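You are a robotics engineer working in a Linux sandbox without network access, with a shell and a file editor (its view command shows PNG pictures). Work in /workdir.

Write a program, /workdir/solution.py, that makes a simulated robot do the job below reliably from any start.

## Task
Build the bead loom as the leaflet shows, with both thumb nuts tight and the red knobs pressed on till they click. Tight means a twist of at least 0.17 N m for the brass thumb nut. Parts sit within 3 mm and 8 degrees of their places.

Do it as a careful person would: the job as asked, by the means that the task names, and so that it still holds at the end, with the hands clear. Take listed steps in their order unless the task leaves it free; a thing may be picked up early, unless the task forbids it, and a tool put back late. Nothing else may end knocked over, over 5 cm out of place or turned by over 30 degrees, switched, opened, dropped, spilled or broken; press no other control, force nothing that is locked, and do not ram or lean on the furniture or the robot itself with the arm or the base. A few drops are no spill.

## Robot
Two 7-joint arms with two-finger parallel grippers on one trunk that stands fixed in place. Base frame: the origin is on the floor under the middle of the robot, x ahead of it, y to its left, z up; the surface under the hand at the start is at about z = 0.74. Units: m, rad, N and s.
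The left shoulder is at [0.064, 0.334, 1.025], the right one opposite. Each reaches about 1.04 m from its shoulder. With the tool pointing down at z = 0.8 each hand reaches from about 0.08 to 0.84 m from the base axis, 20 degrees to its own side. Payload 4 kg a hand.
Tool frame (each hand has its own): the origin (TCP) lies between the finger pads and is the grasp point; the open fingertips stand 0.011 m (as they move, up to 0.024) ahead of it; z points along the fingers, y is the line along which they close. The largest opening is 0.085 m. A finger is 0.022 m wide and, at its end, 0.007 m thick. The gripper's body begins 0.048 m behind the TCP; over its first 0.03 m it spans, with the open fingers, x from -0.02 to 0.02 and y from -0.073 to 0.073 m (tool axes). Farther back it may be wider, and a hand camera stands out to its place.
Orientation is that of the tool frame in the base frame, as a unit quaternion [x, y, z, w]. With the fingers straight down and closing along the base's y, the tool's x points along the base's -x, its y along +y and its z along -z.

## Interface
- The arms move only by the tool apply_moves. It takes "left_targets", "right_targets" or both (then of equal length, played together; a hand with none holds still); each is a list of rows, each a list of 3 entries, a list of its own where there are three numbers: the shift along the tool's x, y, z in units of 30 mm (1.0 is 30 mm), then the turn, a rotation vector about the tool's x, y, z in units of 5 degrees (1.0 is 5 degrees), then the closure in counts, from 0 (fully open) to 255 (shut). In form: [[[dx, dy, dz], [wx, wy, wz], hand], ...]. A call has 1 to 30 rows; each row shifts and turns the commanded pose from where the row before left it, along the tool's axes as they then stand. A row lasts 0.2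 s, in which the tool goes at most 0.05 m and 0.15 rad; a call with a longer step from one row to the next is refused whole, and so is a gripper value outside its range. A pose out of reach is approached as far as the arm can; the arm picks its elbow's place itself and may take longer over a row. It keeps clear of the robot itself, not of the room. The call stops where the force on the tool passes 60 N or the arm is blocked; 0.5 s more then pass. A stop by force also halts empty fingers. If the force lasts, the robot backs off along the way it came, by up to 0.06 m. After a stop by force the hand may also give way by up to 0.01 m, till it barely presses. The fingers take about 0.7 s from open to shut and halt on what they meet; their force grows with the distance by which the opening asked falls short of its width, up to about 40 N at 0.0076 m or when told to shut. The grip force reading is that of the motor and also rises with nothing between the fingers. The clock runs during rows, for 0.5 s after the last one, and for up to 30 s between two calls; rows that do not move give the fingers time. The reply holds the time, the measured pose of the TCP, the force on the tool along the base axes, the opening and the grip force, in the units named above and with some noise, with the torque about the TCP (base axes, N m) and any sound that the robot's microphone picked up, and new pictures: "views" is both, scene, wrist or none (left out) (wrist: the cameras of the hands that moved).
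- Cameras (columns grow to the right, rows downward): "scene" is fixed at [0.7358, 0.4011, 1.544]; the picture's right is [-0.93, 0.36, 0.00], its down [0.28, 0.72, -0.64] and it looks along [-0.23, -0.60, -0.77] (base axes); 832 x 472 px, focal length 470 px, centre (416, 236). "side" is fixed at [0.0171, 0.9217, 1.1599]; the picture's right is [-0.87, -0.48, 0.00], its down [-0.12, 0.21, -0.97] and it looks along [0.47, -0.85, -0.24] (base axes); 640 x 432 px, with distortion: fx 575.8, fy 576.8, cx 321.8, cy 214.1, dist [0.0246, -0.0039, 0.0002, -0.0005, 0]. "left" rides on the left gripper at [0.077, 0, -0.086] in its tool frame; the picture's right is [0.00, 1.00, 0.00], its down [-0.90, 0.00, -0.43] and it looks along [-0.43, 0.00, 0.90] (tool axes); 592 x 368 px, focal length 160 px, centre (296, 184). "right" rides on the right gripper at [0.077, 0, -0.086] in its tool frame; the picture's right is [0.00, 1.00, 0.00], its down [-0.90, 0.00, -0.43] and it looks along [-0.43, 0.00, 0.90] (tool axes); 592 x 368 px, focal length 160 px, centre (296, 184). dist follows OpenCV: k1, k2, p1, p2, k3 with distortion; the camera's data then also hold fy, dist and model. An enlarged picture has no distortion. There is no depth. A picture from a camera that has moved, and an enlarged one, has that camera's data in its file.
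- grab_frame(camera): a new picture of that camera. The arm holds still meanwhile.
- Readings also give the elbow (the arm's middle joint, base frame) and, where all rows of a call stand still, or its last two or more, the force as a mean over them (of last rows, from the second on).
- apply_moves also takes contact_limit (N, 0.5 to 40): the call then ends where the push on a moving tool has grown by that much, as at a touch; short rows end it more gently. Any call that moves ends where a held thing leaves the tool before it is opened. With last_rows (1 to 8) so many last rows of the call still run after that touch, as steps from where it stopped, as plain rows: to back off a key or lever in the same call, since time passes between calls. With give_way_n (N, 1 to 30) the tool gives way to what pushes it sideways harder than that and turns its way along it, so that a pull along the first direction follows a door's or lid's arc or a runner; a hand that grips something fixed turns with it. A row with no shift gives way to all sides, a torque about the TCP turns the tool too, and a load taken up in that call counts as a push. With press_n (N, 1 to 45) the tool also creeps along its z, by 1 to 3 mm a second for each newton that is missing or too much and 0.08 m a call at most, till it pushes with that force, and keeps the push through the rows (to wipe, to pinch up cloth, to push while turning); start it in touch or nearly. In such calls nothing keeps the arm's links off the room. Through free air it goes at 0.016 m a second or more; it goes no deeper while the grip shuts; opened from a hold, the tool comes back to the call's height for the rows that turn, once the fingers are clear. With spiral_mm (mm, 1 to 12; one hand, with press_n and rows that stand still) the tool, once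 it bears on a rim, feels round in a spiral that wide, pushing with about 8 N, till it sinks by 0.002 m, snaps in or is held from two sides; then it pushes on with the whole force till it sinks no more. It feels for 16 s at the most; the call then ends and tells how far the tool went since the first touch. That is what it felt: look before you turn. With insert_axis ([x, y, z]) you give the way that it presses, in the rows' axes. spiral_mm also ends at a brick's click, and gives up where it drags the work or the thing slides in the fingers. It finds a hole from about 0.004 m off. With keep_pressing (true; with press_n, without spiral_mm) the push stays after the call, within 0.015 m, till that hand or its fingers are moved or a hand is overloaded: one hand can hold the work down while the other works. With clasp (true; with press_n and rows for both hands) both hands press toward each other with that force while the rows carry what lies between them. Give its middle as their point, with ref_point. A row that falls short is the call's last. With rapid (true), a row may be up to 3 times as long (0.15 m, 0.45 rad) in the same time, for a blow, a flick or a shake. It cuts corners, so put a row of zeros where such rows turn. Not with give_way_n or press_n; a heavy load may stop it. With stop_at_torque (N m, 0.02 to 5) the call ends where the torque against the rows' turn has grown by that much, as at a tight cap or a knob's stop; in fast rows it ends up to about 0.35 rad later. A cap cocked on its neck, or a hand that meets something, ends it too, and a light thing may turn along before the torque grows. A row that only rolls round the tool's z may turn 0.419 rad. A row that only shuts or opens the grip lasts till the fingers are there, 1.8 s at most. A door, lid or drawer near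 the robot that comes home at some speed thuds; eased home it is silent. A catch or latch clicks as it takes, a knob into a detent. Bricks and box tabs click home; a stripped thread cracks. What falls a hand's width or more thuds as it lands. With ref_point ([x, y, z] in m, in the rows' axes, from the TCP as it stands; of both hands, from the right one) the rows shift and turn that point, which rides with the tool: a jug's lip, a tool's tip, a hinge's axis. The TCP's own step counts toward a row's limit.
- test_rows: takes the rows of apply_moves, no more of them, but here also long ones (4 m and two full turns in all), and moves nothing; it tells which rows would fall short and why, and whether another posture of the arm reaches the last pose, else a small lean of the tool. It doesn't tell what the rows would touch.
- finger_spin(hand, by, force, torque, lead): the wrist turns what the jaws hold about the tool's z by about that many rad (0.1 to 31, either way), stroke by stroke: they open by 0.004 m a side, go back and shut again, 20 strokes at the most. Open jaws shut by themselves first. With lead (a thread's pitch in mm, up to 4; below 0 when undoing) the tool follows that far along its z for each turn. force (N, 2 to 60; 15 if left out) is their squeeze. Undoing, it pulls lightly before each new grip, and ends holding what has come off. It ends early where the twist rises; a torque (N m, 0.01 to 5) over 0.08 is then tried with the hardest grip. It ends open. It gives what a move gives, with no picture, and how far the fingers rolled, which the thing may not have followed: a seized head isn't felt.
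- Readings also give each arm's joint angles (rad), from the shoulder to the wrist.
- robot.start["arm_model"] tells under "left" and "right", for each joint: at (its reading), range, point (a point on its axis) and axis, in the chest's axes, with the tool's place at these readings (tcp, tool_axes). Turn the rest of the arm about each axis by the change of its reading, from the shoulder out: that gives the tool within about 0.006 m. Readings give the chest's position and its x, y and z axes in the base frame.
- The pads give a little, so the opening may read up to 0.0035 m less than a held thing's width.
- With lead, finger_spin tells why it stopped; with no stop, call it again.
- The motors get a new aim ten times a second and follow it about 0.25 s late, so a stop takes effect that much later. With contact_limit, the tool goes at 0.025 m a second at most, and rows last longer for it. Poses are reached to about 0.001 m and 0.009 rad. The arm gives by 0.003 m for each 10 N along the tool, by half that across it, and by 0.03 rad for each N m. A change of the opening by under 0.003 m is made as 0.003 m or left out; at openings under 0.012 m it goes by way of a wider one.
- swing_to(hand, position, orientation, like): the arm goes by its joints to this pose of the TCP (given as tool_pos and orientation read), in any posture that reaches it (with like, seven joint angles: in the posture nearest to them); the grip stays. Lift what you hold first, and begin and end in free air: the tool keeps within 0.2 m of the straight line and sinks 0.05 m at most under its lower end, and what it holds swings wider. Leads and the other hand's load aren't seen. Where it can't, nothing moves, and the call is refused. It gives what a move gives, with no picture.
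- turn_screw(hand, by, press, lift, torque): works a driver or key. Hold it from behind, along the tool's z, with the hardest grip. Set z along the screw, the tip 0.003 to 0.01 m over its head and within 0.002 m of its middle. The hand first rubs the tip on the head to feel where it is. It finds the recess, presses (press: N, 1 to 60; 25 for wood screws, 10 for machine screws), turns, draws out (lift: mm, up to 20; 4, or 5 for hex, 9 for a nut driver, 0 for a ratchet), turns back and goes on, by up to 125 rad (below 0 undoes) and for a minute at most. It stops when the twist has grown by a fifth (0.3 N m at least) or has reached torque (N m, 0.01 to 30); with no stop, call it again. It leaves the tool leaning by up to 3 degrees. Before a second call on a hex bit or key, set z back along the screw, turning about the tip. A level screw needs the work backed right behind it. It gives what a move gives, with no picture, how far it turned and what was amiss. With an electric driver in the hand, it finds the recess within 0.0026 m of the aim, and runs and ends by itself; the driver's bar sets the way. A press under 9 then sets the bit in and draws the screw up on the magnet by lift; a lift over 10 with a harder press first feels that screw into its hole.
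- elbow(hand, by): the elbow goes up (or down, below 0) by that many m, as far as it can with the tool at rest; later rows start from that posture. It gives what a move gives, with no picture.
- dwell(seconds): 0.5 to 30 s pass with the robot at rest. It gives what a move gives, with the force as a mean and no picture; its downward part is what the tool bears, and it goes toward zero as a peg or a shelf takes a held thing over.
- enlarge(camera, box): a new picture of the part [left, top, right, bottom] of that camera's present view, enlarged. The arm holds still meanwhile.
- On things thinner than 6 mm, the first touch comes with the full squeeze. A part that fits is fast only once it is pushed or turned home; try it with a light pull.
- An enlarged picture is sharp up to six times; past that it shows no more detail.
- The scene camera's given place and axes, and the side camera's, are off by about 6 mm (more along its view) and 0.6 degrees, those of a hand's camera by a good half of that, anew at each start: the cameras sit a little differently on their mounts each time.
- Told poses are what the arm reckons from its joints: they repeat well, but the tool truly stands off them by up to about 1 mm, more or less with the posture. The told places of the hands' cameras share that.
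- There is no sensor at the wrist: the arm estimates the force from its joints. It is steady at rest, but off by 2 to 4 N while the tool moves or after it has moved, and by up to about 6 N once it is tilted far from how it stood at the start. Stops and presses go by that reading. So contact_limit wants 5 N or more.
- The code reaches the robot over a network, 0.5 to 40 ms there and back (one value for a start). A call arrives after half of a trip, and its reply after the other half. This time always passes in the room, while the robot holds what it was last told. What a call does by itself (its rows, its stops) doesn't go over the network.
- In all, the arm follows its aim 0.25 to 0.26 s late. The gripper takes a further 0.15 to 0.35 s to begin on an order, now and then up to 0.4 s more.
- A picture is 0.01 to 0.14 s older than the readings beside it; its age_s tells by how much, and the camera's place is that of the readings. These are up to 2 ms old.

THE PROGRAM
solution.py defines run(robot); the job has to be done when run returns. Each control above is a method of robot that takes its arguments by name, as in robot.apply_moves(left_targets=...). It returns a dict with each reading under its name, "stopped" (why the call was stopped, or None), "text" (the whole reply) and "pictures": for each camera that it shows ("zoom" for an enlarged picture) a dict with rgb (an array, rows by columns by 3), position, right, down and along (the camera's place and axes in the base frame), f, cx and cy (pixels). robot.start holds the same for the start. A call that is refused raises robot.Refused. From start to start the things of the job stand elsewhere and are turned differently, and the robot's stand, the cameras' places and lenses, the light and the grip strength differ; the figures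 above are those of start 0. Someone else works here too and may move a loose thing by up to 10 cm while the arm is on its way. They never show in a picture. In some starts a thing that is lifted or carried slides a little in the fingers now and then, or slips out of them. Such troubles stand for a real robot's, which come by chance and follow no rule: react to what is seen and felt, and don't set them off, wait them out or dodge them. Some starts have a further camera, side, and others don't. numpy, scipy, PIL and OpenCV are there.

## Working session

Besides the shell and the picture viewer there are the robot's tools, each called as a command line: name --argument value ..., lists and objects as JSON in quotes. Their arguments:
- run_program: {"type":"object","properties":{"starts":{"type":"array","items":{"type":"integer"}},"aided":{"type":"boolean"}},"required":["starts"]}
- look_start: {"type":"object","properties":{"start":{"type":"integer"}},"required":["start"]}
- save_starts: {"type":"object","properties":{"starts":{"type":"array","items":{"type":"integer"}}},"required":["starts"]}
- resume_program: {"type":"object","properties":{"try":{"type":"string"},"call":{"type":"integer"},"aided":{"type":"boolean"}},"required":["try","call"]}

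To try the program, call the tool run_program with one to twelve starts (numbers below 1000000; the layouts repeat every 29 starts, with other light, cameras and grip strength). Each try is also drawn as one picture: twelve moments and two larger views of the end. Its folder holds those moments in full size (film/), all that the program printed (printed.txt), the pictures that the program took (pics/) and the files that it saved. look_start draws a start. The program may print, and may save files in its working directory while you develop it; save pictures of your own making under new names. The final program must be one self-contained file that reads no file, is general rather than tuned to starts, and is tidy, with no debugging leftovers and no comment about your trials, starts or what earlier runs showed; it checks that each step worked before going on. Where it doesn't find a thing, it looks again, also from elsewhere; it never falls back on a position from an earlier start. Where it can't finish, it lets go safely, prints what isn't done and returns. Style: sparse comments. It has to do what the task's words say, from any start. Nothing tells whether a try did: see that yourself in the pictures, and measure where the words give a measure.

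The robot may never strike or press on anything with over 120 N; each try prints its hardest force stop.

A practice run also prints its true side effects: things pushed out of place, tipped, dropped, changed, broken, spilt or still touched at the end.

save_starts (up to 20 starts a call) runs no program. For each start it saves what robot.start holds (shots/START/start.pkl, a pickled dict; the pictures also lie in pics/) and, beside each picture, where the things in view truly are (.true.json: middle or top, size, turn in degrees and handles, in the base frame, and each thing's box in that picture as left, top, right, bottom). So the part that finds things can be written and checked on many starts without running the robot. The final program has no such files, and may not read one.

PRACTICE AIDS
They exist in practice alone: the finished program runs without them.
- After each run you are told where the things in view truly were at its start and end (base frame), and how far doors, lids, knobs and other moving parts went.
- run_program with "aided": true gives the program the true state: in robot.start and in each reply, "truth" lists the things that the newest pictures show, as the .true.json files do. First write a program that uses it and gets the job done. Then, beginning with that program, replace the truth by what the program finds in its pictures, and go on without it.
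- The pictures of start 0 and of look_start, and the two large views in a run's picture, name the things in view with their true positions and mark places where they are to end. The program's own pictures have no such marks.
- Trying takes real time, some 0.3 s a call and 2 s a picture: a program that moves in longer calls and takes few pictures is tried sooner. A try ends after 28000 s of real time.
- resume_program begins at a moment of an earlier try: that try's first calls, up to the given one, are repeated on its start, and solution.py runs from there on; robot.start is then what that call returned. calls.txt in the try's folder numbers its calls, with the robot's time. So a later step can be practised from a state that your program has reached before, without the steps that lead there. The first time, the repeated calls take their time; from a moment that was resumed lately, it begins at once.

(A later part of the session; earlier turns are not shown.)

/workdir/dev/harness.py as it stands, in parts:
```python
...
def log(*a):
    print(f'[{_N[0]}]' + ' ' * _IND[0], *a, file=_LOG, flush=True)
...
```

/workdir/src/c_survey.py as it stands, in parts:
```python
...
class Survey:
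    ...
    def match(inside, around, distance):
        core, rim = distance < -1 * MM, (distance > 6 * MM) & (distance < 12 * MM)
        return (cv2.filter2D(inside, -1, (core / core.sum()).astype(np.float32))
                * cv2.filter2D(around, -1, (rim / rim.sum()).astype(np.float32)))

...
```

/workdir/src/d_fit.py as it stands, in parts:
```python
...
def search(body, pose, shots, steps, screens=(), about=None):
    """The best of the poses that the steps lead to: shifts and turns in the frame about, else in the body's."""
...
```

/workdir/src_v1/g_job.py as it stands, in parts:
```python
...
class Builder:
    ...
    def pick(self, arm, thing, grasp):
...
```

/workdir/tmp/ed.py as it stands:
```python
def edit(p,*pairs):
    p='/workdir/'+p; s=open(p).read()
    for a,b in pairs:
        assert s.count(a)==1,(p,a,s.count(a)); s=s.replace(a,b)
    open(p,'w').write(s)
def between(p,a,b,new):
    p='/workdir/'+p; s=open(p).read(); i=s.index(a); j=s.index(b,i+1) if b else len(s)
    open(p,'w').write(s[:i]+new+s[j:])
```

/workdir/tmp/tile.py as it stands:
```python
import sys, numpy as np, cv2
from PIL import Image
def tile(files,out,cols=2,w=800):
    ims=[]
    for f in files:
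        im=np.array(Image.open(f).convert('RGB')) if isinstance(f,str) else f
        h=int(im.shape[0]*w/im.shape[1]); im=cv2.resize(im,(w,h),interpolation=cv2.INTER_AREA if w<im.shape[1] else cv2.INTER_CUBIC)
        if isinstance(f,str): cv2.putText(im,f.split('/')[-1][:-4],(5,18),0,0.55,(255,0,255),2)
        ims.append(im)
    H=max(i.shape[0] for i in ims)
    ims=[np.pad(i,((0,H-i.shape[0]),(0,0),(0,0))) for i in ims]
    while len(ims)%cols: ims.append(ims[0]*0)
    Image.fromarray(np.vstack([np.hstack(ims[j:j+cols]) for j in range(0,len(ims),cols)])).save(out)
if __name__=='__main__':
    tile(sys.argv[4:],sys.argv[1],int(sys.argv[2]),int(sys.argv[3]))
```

```bash
cd /workdir
sed -n '/step comb -1/,/step roller -1/p' runs/023_start7/log.txt | grep -v "inspect\|measure_\|put_on\|fetch\|let_go" | cut -c1-230 | head -60
```

```text
[123] step comb -1
[123]    pick right comb[ 630. -374.  749.] (2.229,0,0,0,0.014)
[126]      fit rack #47 share 1.00 n 139 [ 630.7 -374.6  740. ] yaw 0.6 ax [0. 0.] d [ 0.03  0.38 -0.  ] [0. 0. 1.]
[129]      fit comb #48 share 0.54 n 210 [ 630.6 -375.8  748.9] yaw -1.6 ax [ 0. -0.] d [ 0.73 -0.32 -0.08] [  0.   0. -38.]
[130]     settle [ 630.6 -375.8  837.9] yaw 0.0 ax [0. 0.] .. 0.0006
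[133]      miss [[0.29, -0.44, -0.29]] rot [0. 2. 2.] F [ 0.4 -2.6  0.2]
[135]     in_hand [ 0.1  0.4 89.3] yaw 1.5 ax [2. 0.] w 0.0132
[135]   placing [-74.  14.   1.] yaw 0.0 ax [0. 0.]
[135]    -> [-74.  14.   1.] yaw 120.0 ax [0. 0.]
[135]   line_up [-74.  14.   1.] yaw 120.0 ax [0. 0.]
[137]     fit comb #49 share 0.52 n 177 [ 412.2 -195.3  897.1] yaw 69.0 ax [-8.  3.] d [-0.33 -0.45  0.05] [-12.  -0.   0.]
[137]     fit comb #50 share 0.88 n 193 [ 411.9 -194.1  879.5] yaw 68.9 ax [ 9. -6.] d [-2.15  0.63 -5.69] [ 19. -22.  -3.]
[137]     in_hand [ -0.4   0.8 106.8] yaw 1.6 ax [-0.  7.] w 0.0132
[138]     fit bolted #51 share 0.99 n 192 [ 464.8 -211.1  741.6] yaw -50.0 ax [ 0. -0.] d [-0.29  0.45 -0.  ] [0. 0. 4.]
[140]    sight comb [-74.  14.   1.] yaw 120.0 ax [0. 0.]
[141]     fit x #52 share 1.00 n 41 [ 428.9 -145.7  741.6] yaw -50.0 ax [ 0. -0.] d [ 0.1  -0.05 -0.  ] [-0.  0.  0.]
[141]     -> [ 428.9 -145.7  742.6] yaw 70.0 ax [ 0. -0.]
[143]     fit comb #53 share 0.86 n 195 [ 429.3 -146.2  778.3] yaw 69.8 ax [1. 2.] d [-0.22 -0.01  0.11] [ 1. -1. -1.]
[143]     fit comb #54 share 0.79 n 196 [ 429.2 -146.3  777.9] yaw 69.8 ax [-0. -3.] d [0.55 0.06 2.55] [-0. 16. -0.]
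[143]     in_hand [ -0.6   0.8 106.7] yaw 1.6 ax [-1.  8.] w 0.0132
[143]    settle [ 427.6 -144.5  864.3] yaw 71.6 ax [ 7. -4.] ..
[150]     miss [[-0.34, -0.32, 0.19]] rot [ 2. -1.  3.] F [-1.   0.2 -0.4]
[150]    -> [ 428.9 -145.7  742.6] yaw 70.0 ax [ 0. -0.]
[150]   slide_home [ 428.9 -145.7  742.6] yaw 70.0 ax [ 0. -0.]
[156]     fit comb #55 share 0.63 n 195 [ 430.1 -145.7  741.2] yaw 69.8 ax [5. 3.] d [-0.21  0.21 -0.13] [2. 1. 1.]
[156]     fit comb #56 share 0.65 n 210 [ 429.4 -149.5  731.9] yaw 69.6 ax [-14. -38.] d [-0.33 -0.51 -0.33] [-6. -5. -2.]
[156]     in_hand [ -0.5   0.6 106.8] yaw 1.6 ax [-0. 11.] w 0.0132
[156]    -> True
[159]   -> comb[ 428. -145.  743.]
[159] step comb 1
[159]    pick right comb[647.  38. 749.] (2.235,0.3491,0,0,0.014)
[162]      fit rack #57 share 0.99 n 142 [647.   38.5 740.3] yaw -3.0 ax [0. 0.] d [-0.1  -0.06  0.12] [-0.  0.  5.]
[165]      fit comb #58 share 0.57 n 207 [647.4  37.4 749.1] yaw -3.4 ax [ 0. -0.] d [-0.06 -0.17 -0.14] [ 0.  0. -6.]
[166]     settle [647.4  37.4 838.1] yaw 20.0 ax [0. 0.] .. 0.0006
[169]      miss [[0.15, 0.09, -0.88]] rot [-4.  1. -3.] F [ 0.8 -1.1 -0.8]
[171]     in_hand [ 0.1  0.2 88.9] yaw 23.5 ax [ 3. -3.] w 0.0135
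[171]   placing [74. 14.  1.] yaw 0.0 ax [0. 0.]
[171]    -> [74. 14.  1.] yaw 30.0 ax [0. 0.]
[171]   line_up [74. 14.  1.] yaw 30.0 ax [0. 0.]
[173]     fit comb #59 share 0.65 n 172 [ 474.1 -262.6  896.5] yaw -20.0 ax [-2. -1.] d [ 0.04 -0.17  0.02] [-1. -1.  0.]
[173]     fit comb #60 share 0.62 n 169 [ 471.5 -262.8  891.3] yaw -20.0 ax [51.  1.] d [-0.38 -0.19  0.67] [-4. 12. -0.]
[173]     in_hand [ 0.   0.7 88.9] yaw 23.5 ax [ 3. -5.] w 0.0135
[174]     fit bolted #61 share 0.99 n 198 [ 465.9 -210.5  741.5] yaw -50.5 ax [ 0. -0.] d [ 0.25 -0.27 -0.11] [0. 0. 1.]
[176]    sight comb [74. 14.  1.] yaw 30.0 ax [0. 0.]
[177]     fit x #62 share 1.00 n 41 [ 524.3 -260.4  741.6] yaw -50.5 ax [ 0. -0.] d [-0.11 -0.13  0.  ] [0. 0. 0.]
[177]     -> [ 524.3 -260.4  742.6] yaw -20.5 ax [ 0. -0.]
[179]     fit comb #63 share 0.52 n 180 [ 525.2 -260.8  778.4] yaw -20.5 ax [-4. -1.] d [-0.15 -0.01 -0.02] [ 0. -0.  0.]
[179]     fit comb #64 share 0.68 n 192 [ 523.7 -260.6  773.6] yaw -20.4 ax [-32. -12.] d [-0.75 -0.09 -1.79] [12. -5.  2.]
[179]     in_hand [-1.7  0.7 93.7] yaw 23.4 ax [-27.   5.] w 0.0135
[179]    settle [ 528.5 -259.   851.2] yaw 2.8 ax [-27.  -6.] ..
[182]     miss [[0.35, 0.03, 0.07]] rot [-2.  3. -2.] F [-0.8 -1.7  0.8]
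[182]    -> [ 524.3 -260.4  742.6] yaw -20.5 ax [ 0. -0.]
[182]   slide_home [ 524.3 -260.4  742.6] yaw -20.5 ax [ 0. -0.]
[186]      > apply_moves {'press_n': 10, 'spiral_mm': 3} ['the right tool went since the first touch: [-0.0027, -0.001, -0.0099]', 'stopped in row 3 (right hand): it sank and bears again, or is held from two sides; the commanded p
[201]     fit comb #65 share 0.55 n 191 [ 521.5 -261.9  738.3] yaw -20.4 ax [-1. -2.] d [-0.65  0.03 -0.29] [1. 3. 1.]
[201]     in_hand [-2.3  1.  94. ] yaw 23.3 ax [-25.   7.] w 0.0135
[201]    -> True
[204]   -> comb[ 524. -259.  743.]
[204] step roller -1
```

View /workdir/runs/023_start7/film.png

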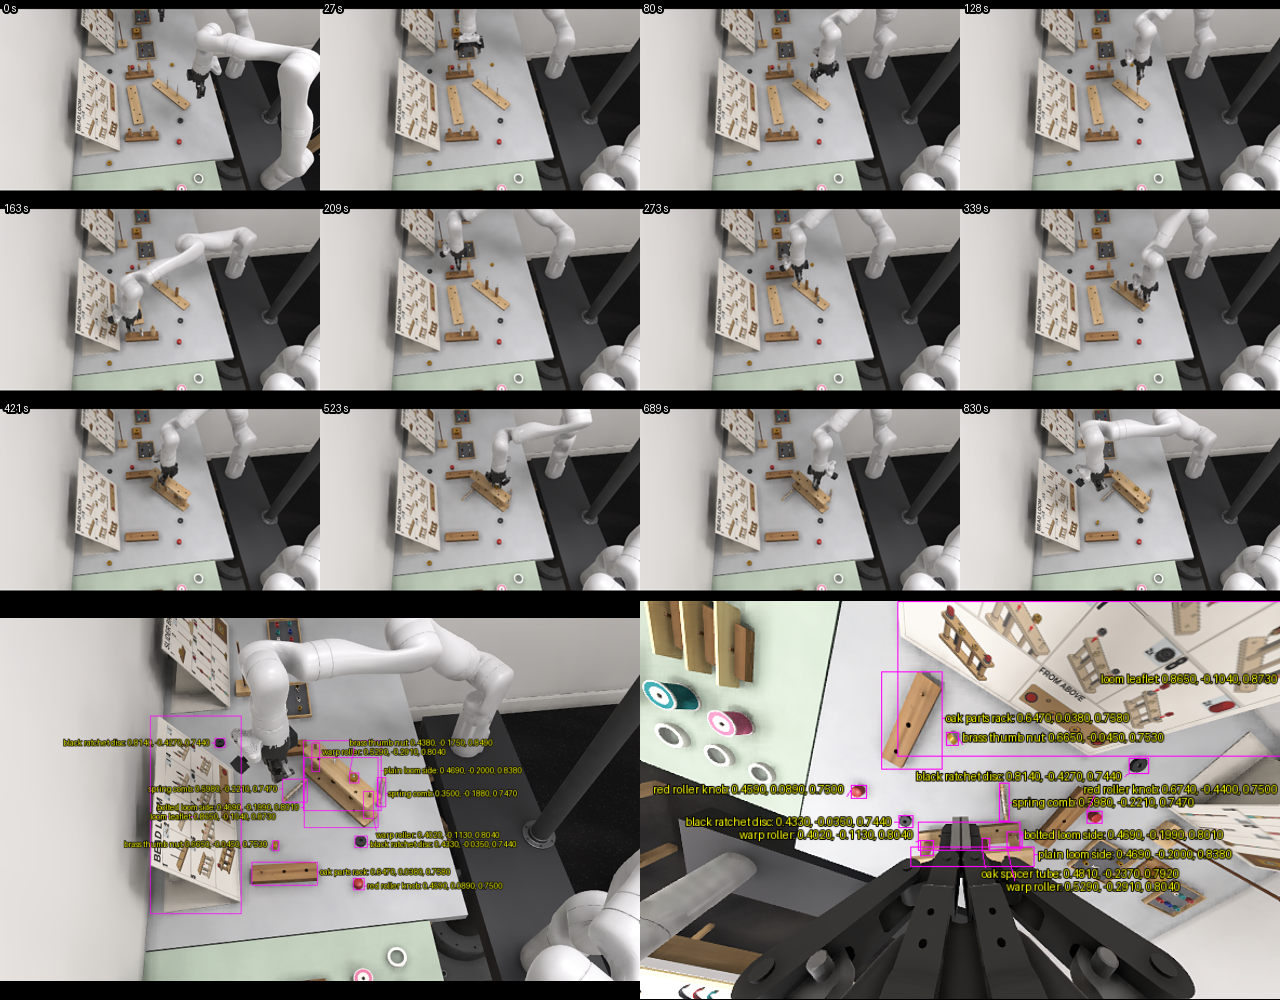

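```bash
cd /workdir/runs/023_start7 && python3 ../../tmp/tile.py ../../tmp/o.png 2 700 dbg_049* dbg_050* dbg_063* dbg_064*; cd ..; for s in 023_start*; do echo $s $(grep -h " mount" $s/log.txt | cut -c5-) $(grep -h "   bolted" $s/log.txt | cut -c10-40); done
```

```text
023_start1 mount [-0.07 -2.76 -9.68] [ 7.13 2.78 -3.38] bolted [ 572.7 -171.3 740.5]
023_start10 mount [-0.67 -1.12 -5.23] [ 0.6 -2.32 -4.54] bolted [ 437.7 -178.7 739.5]
023_start2 mount [ 1.75 -4.67 -0.35] [-0.16 0.61 -1.07] bolted [471.1 75.5 739.8] yaw
023_start22 mount [ 0.1 2.44 -1.2 ] [-3.44 -0.29 3.03] bolted [ 476.8 -139.3 739.8]
023_start28 mount [-1.61 -3.08 4.12] [-1.73 -7.35 2.02] bolted [ 589.9 -137.8 740.8]
023_start3 mount [-1.28 -6.19 2.2 ] [ 6.53 -7.34 -0.85] bolted [ 480.7 -276.4 740.2]
023_start5 mount [ 1.36 -4.8 3.26] [-2.25 1.24 -2.53] bolted [ 413.3 -286.7 741. ]
023_start7 mount [ 2.63 0.68 -0.7 ] [-3.32 -7.42 8.09] bolted [ 462.1 -213.5 741.6]
023_start8 mount [-1.82 0.37 3.76] [-0.53 -0.86 8.56] bolted [ 503.9 -288.3 740.4]
023_start9 mount [-0.02 1.66 0.09] [ 0.18 -0.57 0.64] bolted [ 503.7 -264.1 740.6]
```

View /workdir/tmp/o.png

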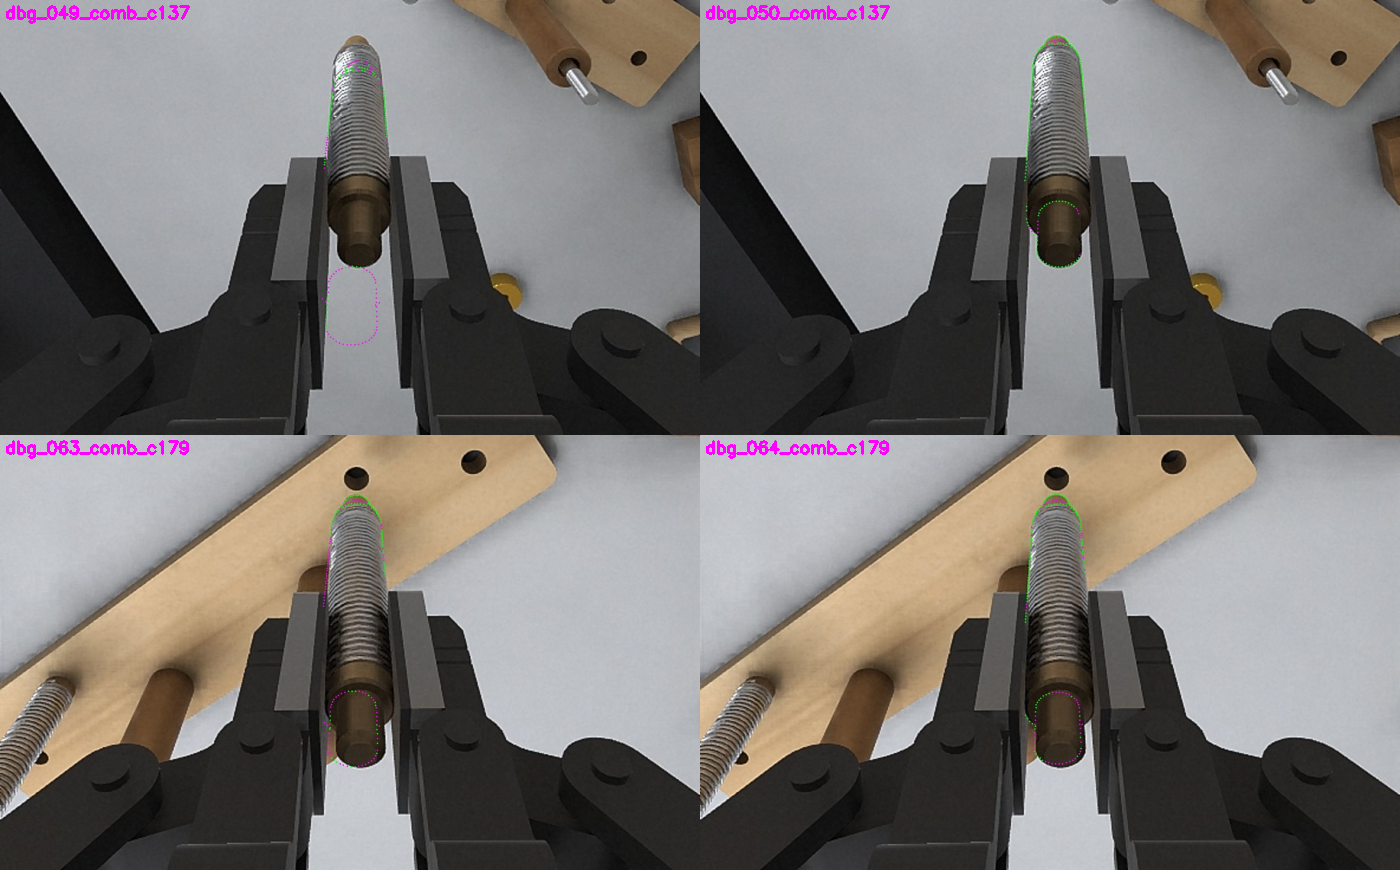

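```bash
cd /workdir && sed -n '/step roller -1/,/step nut -1/p' runs/023_start7/log.txt | grep -v "inspect\|measure_\|put_on\|fetch\|let_go\|settle\|->\|placing\|fit rack" | cut -c1-200 | head -70; cd runs/023_start7;  python3 ../../tmp/tile.py ../../tmp/o.png 3 500 $(ls dbg_*bolted* | tail -3) $(ls dbg_0[6-9]*_x_* | head -4 | tail -3)
```

```text
[204] step roller -1
[204]    pick right roller[589.  42. 749.] (2.23,0.6981,0,0,0.014)
[210]      fit roller #67 share 0.62 n 228 [589.8  40.7 749. ] yaw -2.8 ax [ 0. -0.] d [ 0.04 -0.4  -0.06] [ 0.  0. -0.]
[212]      miss [[0.33, -0.04, -0.53]] rot [0. 0. 2.] F [ 0.9 -0.7  1.2]
[214]     in_hand [ 0.1  0.1 89.3] yaw 42.7 ax [0. 1.] w 0.024
[214]   line_up [-109.   -5.    1.] yaw 0.0 ax [0. 0.]
[216]     fit roller #68 share 0.85 n 207 [ 343.2 -123.1  896.8] yaw -50.6 ax [ -1. -21.] d [-0.02  0.74  0.2 ] [14. 12. -1.]
[216]     fit roller #69 share 0.94 n 204 [ 343.9 -123.1  898.1] yaw -50.6 ax [ -1. -22.] d [-0.17 -0.02 -0.67] [ 1.  2. -0.]
[216]     in_hand [ 0.3  0.5 89.1] yaw 42.8 ax [-1. 19.] w 0.024
[217]     fit bolted #70 share 0.99 n 162 [ 472.3 -203.3  741.5] yaw -48.5 ax [ 0. -0.] d [ 0.04  0.29 -0.09] [-0.  0. -4.]
[219]    sight roller [-109.   -5.    1.] yaw 0.0 ax [0. 0.]
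[220]     fit x #71 share 1.00 n 41 [ 397.3 -126.1  741.6] yaw -48.5 ax [ 0. -0.] d [-0.01 -0.15  0.  ] [-0.  0.  0.]
[222]     fit roller #72 share 0.93 n 203 [ 397.4 -125.4  778.7] yaw -48.7 ax [-1. -2.] d [0.06 0.2  0.24] [ 2.  1. -1.]
[222]     fit roller #73 share 0.94 n 199 [ 397.8 -125.4  779.4] yaw -48.7 ax [-1. -3.] d [-0.05  0.04  2.66] [-27.  29.  -1.]
[222]     in_hand [ 0.5 -0.2 88.9] yaw 42.8 ax [-2. 21.] w 0.024
[231]     miss [[0.44, -0.25, 0.23]] rot [-2.  1.  4.] F [-0.7 -1.9  1.3]
[231]   slide_home [ 397.3 -126.1  742.6] yaw -48.5 ax [ 0. -0.]
[236]     fit roller #74 share 0.82 n 202 [ 397.  -126.6  741.9] yaw -48.7 ax [-1.  1.] d [0.31 0.   0.19] [-2. -2. -1.]
[236]     in_hand [ 0.4  0.3 88.7] yaw 42.9 ax [-2. 18.] w 0.024
[239] step roller 1
[239]    pick right roller[ 573. -375.  749.] (2.23,6.109,0,0,0.014)
[245]      fit roller #76 share 0.63 n 227 [ 572.3 -376.1  749. ] yaw 0.5 ax [-0. -0.] d [ 0.26 -0.06  0.06] [ 0. -0. -0.]
[247]      miss [[-0.4, -0.21, 0.48]] rot [ 2. -2. -2.] F [-0.5 -0.8 -0.4]
[249]     in_hand [-0.2  0.1 88.3] yaw -10.4 ax [-2.  3.] w 0.0235
[249]   line_up [109.  -5.   1.] yaw -10.0 ax [0. 0.]
[251]     fit roller #77 share 0.91 n 199 [ 523.4 -241.9  896.8] yaw -58.3 ax [-18.  -8.] d [0.72 1.27 0.19] [15. -3. -0.]
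[251]     fit roller #78 share 0.97 n 197 [ 523.7 -242.3  897.5] yaw -58.3 ax [-19.  -9.] d [-0.15  0.17  1.72] [ 5. 19. -0.]
[251]     in_hand [ 0.3  0.2 88.1] yaw -10.4 ax [-3. 18.] w 0.0235
[252]     fit bolted #79 share 1.00 n 140 [ 473.  -203.6  741.5] yaw -48.5 ax [0. 0.] d [-0.02  0.27 -0.06] [-0. -0. -0.]
[254]    sight roller [109.  -5.   1.] yaw -10.0 ax [0. 0.]
[255]     fit x #80 share 1.00 n 41 [ 541.  -289.8  741.6] yaw -48.5 ax [0. 0.] d [-0.12  0.05  0.  ] [-0. -0.  0.]
[257]     fit roller #81 share 0.84 n 198 [ 541.  -290.   778.8] yaw -58.3 ax [-2.  2.] d [ 0.66 -0.24  0.15] [ 0. -1. -1.]
[257]     fit roller #82 share 0.85 n 197 [ 541.2 -290.3  779.2] yaw -58.3 ax [-3.  5.] d [-0.06  0.07  2.36] [ 7. 37. -0.]
[257]     in_hand [ 0.4 -0.  87.9] yaw -10.3 ax [-3. 18.] w 0.0235
[261]     miss [[-0.19, 0.2, 0.52]] rot [ 4.  0. -2.] F [ 0.8 -0.5  0.2]
[261]   slide_home [ 541.  -289.8  742.6] yaw -58.5 ax [0. 0.]
[267]     fit roller #83 share 0.83 n 200 [ 540.8 -290.   741.4] yaw -58.4 ax [2. 4.] d [ 0.33 -0.47  0.08] [-4.  0. -1.]
[267]     fit roller #84 share 0.84 n 189 [ 538.7 -284.7  741.6] yaw -58.4 ax [ 28. -58.] d [ 1.01 -0.27  0.07] [ -3. -13.   1.]
[267]     in_hand [-0.1  0.7 87.9] yaw -10.3 ax [-4. 13.] w 0.0235
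[270] step plain 0
[270]    pick right plain[ 674. -165.  740.] (4.262,1.701,0,0.015,0.014)
[273]      fit plain #85 share 1.00 n 458 [ 672.9 -166.9  740.3] yaw 96.8 ax [-0.  0.] d [0.12 0.05 0.29] [ 0.  0. -1.]
[276]      fit plain #86 share 0.95 n 326 [ 673.8 -166.4  740.2] yaw 96.8 ax [-0.  0.] d [-0.11 -0.08 -0.1 ] [0. 0. 1.]
[278]      miss [[-0.45, -0.13, 0.39]] rot [ 0. -3.  2.] F [ 0.8 -2.1  2.5]
[280]     in_hand [-15.1  -0.2  20.8] yaw -0.1 ax [ 0. -3.] w 0.056
[280]   line_up [ 0.  0. 92.] yaw 0.0 ax [0. 0.]
[282]     fit plain #87 share 0.84 n 259 [ 385.7 -280.5  896.7] yaw -48.6 ax [-1. -2.] d [-0.04 -0.28 -0.13] [ 1.  1. -1.]
[282]     in_hand [-15.1   1.6  20.9] yaw -0.1 ax [ 1. -2.] w 0.056
[284]     fit bolted #88 share 0.99 n 130 [ 473.  -204.3  741.7] yaw -48.6 ax [-0. -0.] d [-0.22 -0.38  0.14] [ 0.  0. -3.]
[284]    sight plain [ 0.  0. 92.] yaw 0.0 ax [0. 0.]
[286]     fit x #89 share 0.51 n 259 [ 473.7 -205.   741.6] yaw -48.6 ax [ 0. -0.] d [-0.06  0.01  0.  ] [0. 0. 0.]
[288]     fit plain #90 share 0.85 n 252 [ 473.6 -204.8  892.3] yaw -48.6 ax [-1. -5.] d [-0.19 -0.03  0.09] [ 1. -0. -3.]
[288]     in_hand [-15.    1.6  20.8] yaw 0.1 ax [ 0. -1.] w 0.056
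[289]     miss [[-0.01, 0.02, -0.61], [0.01, 0.03, 0.02]] rot [-5.  1.  0.] F [ 1.  -2.4 -0.8]
[289]   slide_home [ 473.7 -205.   833.6] yaw -48.6 ax [ 0. -0.]
[293]      > apply_moves {'press_n': 10, 'spiral_mm': 3} ['the right tool went since the first touch: [-0.0031, -0.0023, -0.0235]', 'stopped in row 3 (right hand): it sank and bears again, or is held 
[297]     fit plain #91 share 0.77 n 253 [ 471.5 -206.8  832.7] yaw -48.4 ax [11.  6.] d [ 0.23 -0.31  0.13] [-1. -0.  1.]
[297]     fit plain #92 share 0.76 n 251 [ 471.4 -206.8  832.8] yaw -48.4 ax [11.  7.] d [ 0.62 -0.01  0.39] [-1. 20.  0.]
[297]     in_hand [-15.1   1.4  20.7] yaw 0.0 ax [ 0. -2.] w 0.056
[300] step nut -1
```

View /workdir/tmp/o.png

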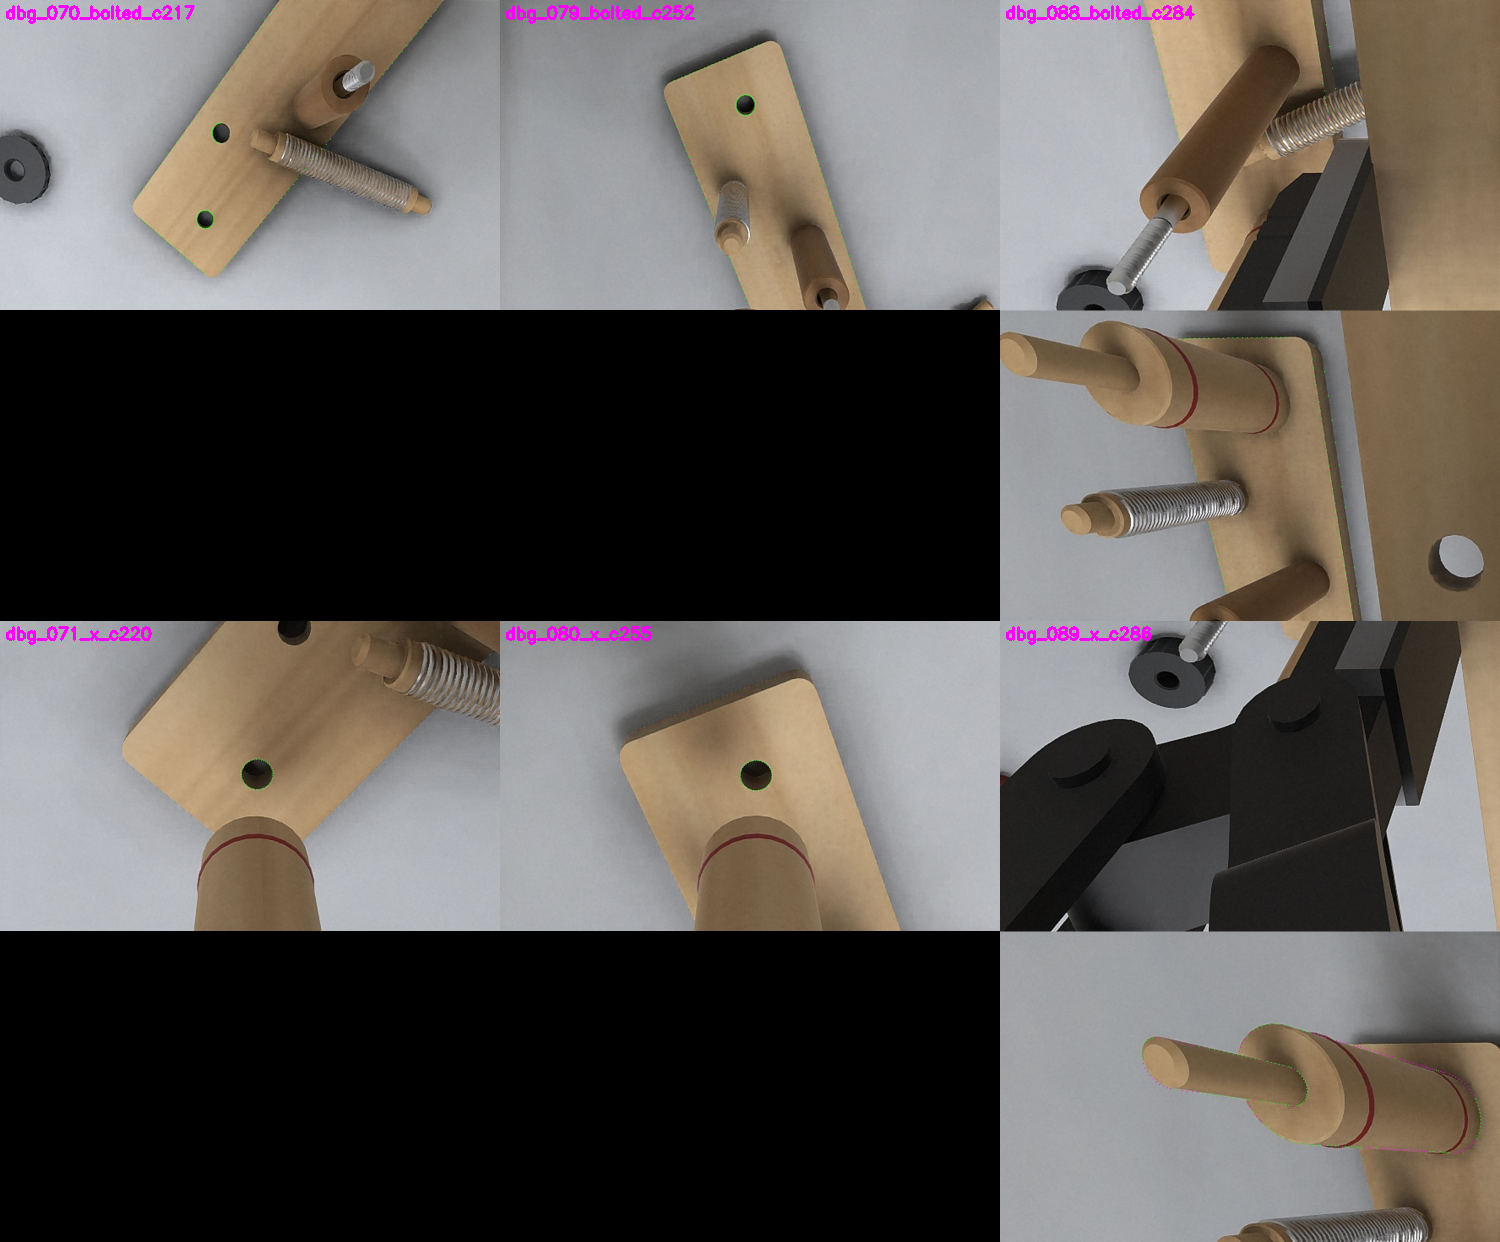

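```bash
cd /workdir/runs/023_start7; python3 ../../tmp/tile.py ../../tmp/o.png 3 520 dbg_055* dbg_061* dbg_065* ; grep -n "heard" log.txt | cut -c1-150; sed -n 182,217p calls.txt | tr '\n' ';'
```

```text
182 272.8 s apply_moves;183 274.9 s apply_moves;184 277.0 s apply_moves;185 277.9 s apply_moves;186 281.6 s apply_moves;187 282.9 s apply_moves;188 283.8 s apply_moves;189 284.7 s apply_moves;190 285.6 s apply_moves;191 286.5 s apply_moves;192 287.4 s apply_moves;193 288.3 s apply_moves;194 289.2 s apply_moves;195 290.1 s apply_moves;196 291.0 s apply_moves;197 291.9 s apply_moves;198 292.8 s apply_moves;199 293.8 s apply_moves;200 294.6 s apply_moves;201 294.7 s enlarge;202 296.1 s apply_moves;203 297.4 s apply_moves;204 298.9 s apply_moves;205 303.3 s apply_moves;206 305.0 s apply_moves;207 305.0 s enlarge;208 307.0 s apply_moves;209 308.3 s apply_moves;210 308.3 s enlarge;211 312.8 s apply_moves;212 313.7 s apply_moves;213 315.2 s apply_moves;214 317.0 s apply_moves;215 320.6 s apply_moves;216 320.6 s enlarge;217 321.2 s enlarge;
```

View /workdir/tmp/o.png

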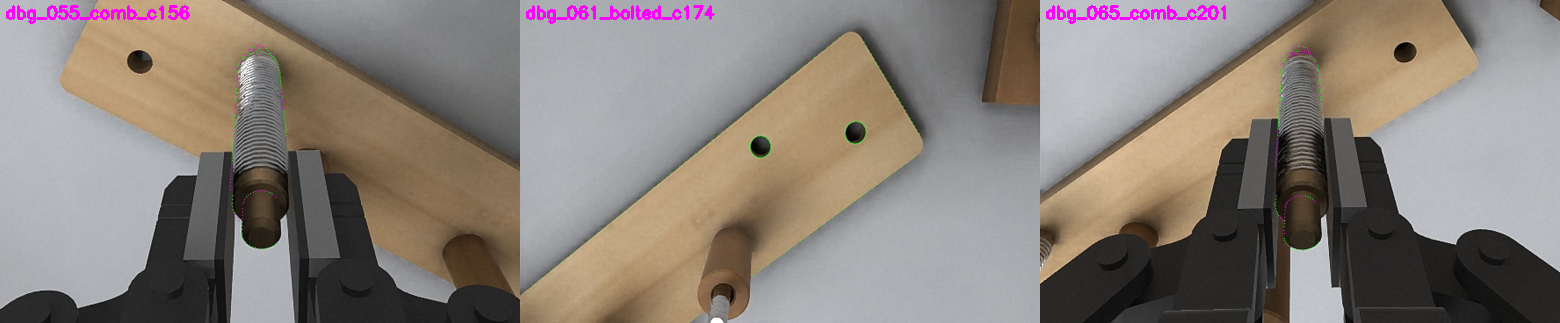

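```bash
cd /workdir/runs; cat > ../tmp/brief.py <<'E'
import sys,re
for r in sys.argv[1:]:
    out=[]; last=None
    for l in open(f'/workdir/runs/{r}/log.txt'):
        m=re.match(r'\[(\d+)\] +(.*)',l)
        if not m: continue
        t=m[2]
        if t.startswith('step '): out.append(f'\n  {m[1]} {t[5:].strip()}:')
        elif not out: continue
        elif t.startswith('fit bolted'):
            p=re.search(r'\[ *(\S+) +(\S+) .*?\] yaw (\S+)',t); p=[float(p[i]) for i in (1,2,3)]
            if last: out.append('loom(%.1f,%.1f,%.1f)'%tuple(a-b for a,b in zip(p,last)))
            last=p
        elif 'since the first touch' in t: out.append('spiral'+str([round(float(v)*1000,1) for v in re.search(r'touch: \[(.*?)\]',t)[1].split(',')]).replace(' ',''))
        elif 'spiral' in t: out.append('spiral?')
        elif t.startswith('!!!'): out.append(t[:50].strip())
        elif 'heard' in t: out.append(re.search(r"heard: (.*?)'",t)[1])
        elif t.startswith('in_hand'):
            p=re.search(r'\[ *(\S+) +(\S+) +(\S+) *\] yaw \S+ ax \[ *(\S+) +(\S+) *\]',t); p=[float(p[i]) for i in (1,2,3,4,5)]
            if ih and (abs(p[0]-ih[0])>1.2 or abs(p[2]-ih[2])>1.2): out.append('slid(%.1f,%.1f,%.0f)'%(p[0]-ih[0],p[2]-ih[2],p[3]-ih[3]))
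            ih=p
        elif t.startswith('pick '): ih=None
        elif t.startswith(('ferry','drag')): out.append(t.split()[0])
        elif t.startswith('seg') and float(t.split()[2]): out.append('tw%.2f'%float(t.split()[2]))
        elif 'out of reach' in t: out.append('REACH')
    print(r,re.sub(r'\n  \d+ \w+ -?\d:(?= \n|$)','',' '.join(out)).replace('\n ',' |'))
E
python3 ../tmp/brief.py 023_start{1,2,3,5,7,8,9,10,22} | tr -s ' '
```

```text
023_start1 | 83 spacer 1: loom(0.3,0.6,0.0) | 117 comb -1: loom(0.0,-0.2,0.1) | 145 comb 1: loom(-0.2,-0.4,0.0) | 172 roller -1: loom(0.3,0.3,0.3) | 200 roller 1: loom(0.1,0.2,0.0) | 233 plain 0: !!! Lost the plain side is not where it was drag loom(-0.2,-0.2,0.0) | 302 nut -1: REACH REACH tw0.03 tw-0.08 tw0.31 | 476 nut 1: !!! Slipped the thumb nut slipped out of the finge tw0.12 tw0.34 | 706 knob -1: snap | 751 knob 1: ferry snap
023_start2 | 88 spacer 1: loom(-0.4,-0.2,0.0) | 120 comb -1: loom(0.7,-0.2,0.1) | 148 comb 1: loom(-0.2,-0.1,0.0) | 178 roller -1: loom(0.4,-0.1,0.2) | 208 roller 1: loom(0.1,-1.5,-0.6) | 242 plain 0: loom(-0.3,0.5,0.0) | 272 nut -1: tw0.34 | 405 nut 1: tw0.33 | 539 disc -1: REACH REACH !!! Slipped the ratchet disc slipped out of the fi | 626 knob -1: snap | 666 knob 1: snap
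023_start3 | 83 spacer 1: loom(-0.4,0.0,-0.1) | 114 comb -1: loom(0.5,0.4,-0.3) slid(-1.3,0.3,1) | 148 comb 1: loom(-0.1,-0.2,0.0) | 183 roller -1: loom(0.2,-0.3,0.1) | 219 roller 1: loom(-0.5,-0.7,0.1) | 247 plain 0: REACH REACH loom(2.3,0.0,0.0) REACH REACH REACH REACH REACH REACH REACH REACH REACH REACH REACH REACH REACH spiral[3.2,-1.8,-60.1] spiral[4.6,-2.9,0.1] slid(2.2,0.1,0) !!! Trouble the plain side does not go home slid(1.6,0.0,-1) loom(-3.0,8.8,-2.8) !!! Lost the bolted side is not where it was loom(-2.1,4.3,-2.1) loom(-0.7,-1.4,-179.9) loom(-52.7,-127.0,135.6) loom(14.5,5.2,-180.1) loom(65.2,176.6,224.4) loom(-1.0,-2.0,-179.9) loom(-21.6,-48.2,177.3) !!! Lost the bolted side is not where it was loom(-27.3,45.7,-36.4) loom(0.1,-0.1,-179.8) loom(47.5,22.1,179.8) loom(0.2,0.2,-180.2) loom(-76.3,-186.9,176.6) loom(9.7,3.7,-179.9) REACH REACH REACH loom(332.2,-105.3,164.2) loom(5.2,0.0,-179.2) !!! Trouble the bolted side was not found
023_start5 | 83 spacer 1: loom(1.2,0.3,-0.2) | 122 comb -1: loom(0.5,-0.1,0.4) | 152 comb 1: slid(1.6,0.0,-1) loom(0.9,0.4,-0.3) | 183 roller -1: loom(-1.3,-1.0,-0.1) | 211 roller 1: loom(1.2,1.2,0.0) | 238 plain 0: loom(-0.5,0.7,0.0) | 277 nut -1: tw0.34 | 408 nut 1: tw0.28 | 583 disc 1: ferry | 632 knob -1: slid(0.1,-1.3,122) snap | 668 knob 1: slid(0.8,-1.7,16) snap
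023_start7 | 84 spacer 1: loom(1.9,0.3,-0.3) | 123 comb -1: slid(-0.5,17.5,-2) loom(1.3,1.4,0.8) | 159 comb 1: loom(1.1,0.6,-0.5) slid(-1.7,4.8,-30) spiral[-2.7,-1.0,-9.9] | 204 roller -1: loom(6.4,7.2,2.0) | 239 roller 1: loom(0.7,-0.3,0.0) | 270 plain 0: loom(0.0,-0.7,-0.1) spiral[-3.1,-2.3,-23.5] | 300 nut -1: tw0.15 tw0.13 tw0.49 | 463 nut 1: ferry !!! Slipped the thumb nut slipped out of the finge !!! Trouble the thumb nut was not found
023_start8 | 89 spacer 1: loom(0.7,0.9,-0.2) | 125 comb -1: loom(1.1,0.8,0.2) spiral[-3.8,0.2,-0.2] | 160 comb 1: loom(-4.3,1.9,-1.5) | 189 roller -1: loom(0.6,-0.5,0.1) | 221 roller 1: loom(0.0,-0.3,-0.1) | 254 plain 0: loom(0.3,0.3,0.1) | 290 nut -1: tw0.29 | 418 nut 1: tw0.01 tw0.33 | 601 disc 1: !!! Lost the ratchet disc is not where it was | 647 knob -1: snap | 680 knob 1: snap
023_start9 | 82 spacer 1: loom(0.9,-0.1,-0.1) | 118 comb -1: loom(1.0,0.3,-0.1) slid(-2.1,-1.0,34) | 151 comb 1: loom(0.1,-0.3,0.0) | 187 roller -1: loom(0.3,0.7,0.0) | 223 roller 1: loom(-0.2,-0.3,0.0) | 258 plain 0: !!! Trouble the plain side's place is out of reach !!! Trouble the plain side's place is out of reach !!! Trouble the plain side's place is out of reach !!! Trouble the plain side's place is out of reach !!! Trouble the plain side's place is out of reach !!! Trouble the plain side's place is out of reach !!! Trouble the plain side's place is out of reach
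023_start10 | 92 spacer 1: loom(0.5,-0.5,0.0) | 130 comb -1: loom(-0.2,0.2,-0.1) slid(-2.3,-0.2,28) | 157 comb 1: loom(-0.1,0.1,0.1) slid(-7.6,-2.3,98) !!! Trouble the comb does not go home slid(6.1,23.1,-82) loom(0.1,-0.2,0.1) slid(-1.3,0.3,2) | 207 roller -1: loom(0.5,0.0,0.1) | 234 roller 1: loom(-0.5,0.0,-0.1) | 266 plain 0: !!! Slipped the plain side slipped out of the fing loom(0.5,0.0,-0.1) | 324 nut -1: tw0.24 | 456 nut 1: ferry !!! Trouble there is no free place for the thumb n ferry !!! Trouble there is no free place for the thumb n ferry !!! Trouble there is no free place for the thumb n ferry !!! Trouble there is no free place for the thumb n ferry !!! Trouble there is no free place for the thumb n ferry !!! Trouble there is no free place for the thumb n !!! Trouble there is no free place for the thumb n
023_start22 | 84 spacer 1: loom(0.4,0.2,-0.2) | 117 comb -1: loom(-0.1,0.4,0.0) | 150 comb 1: loom(0.6,-1.3,-0.4) | 179 roller -1: loom(0.5,1.4,0.3) | 215 roller 1: loom(-0.9,1.3,-0.3) | 251 plain 0: loom(0.5,-0.8,0.1) | 288 nut -1: tw0.05 tw0.38 | 438 nut 1: tw-0.04 tw0.19 tw-0.09 tw0.12 tw0.35 | 688 knob -1: snap | 725 knob 1: snap
```

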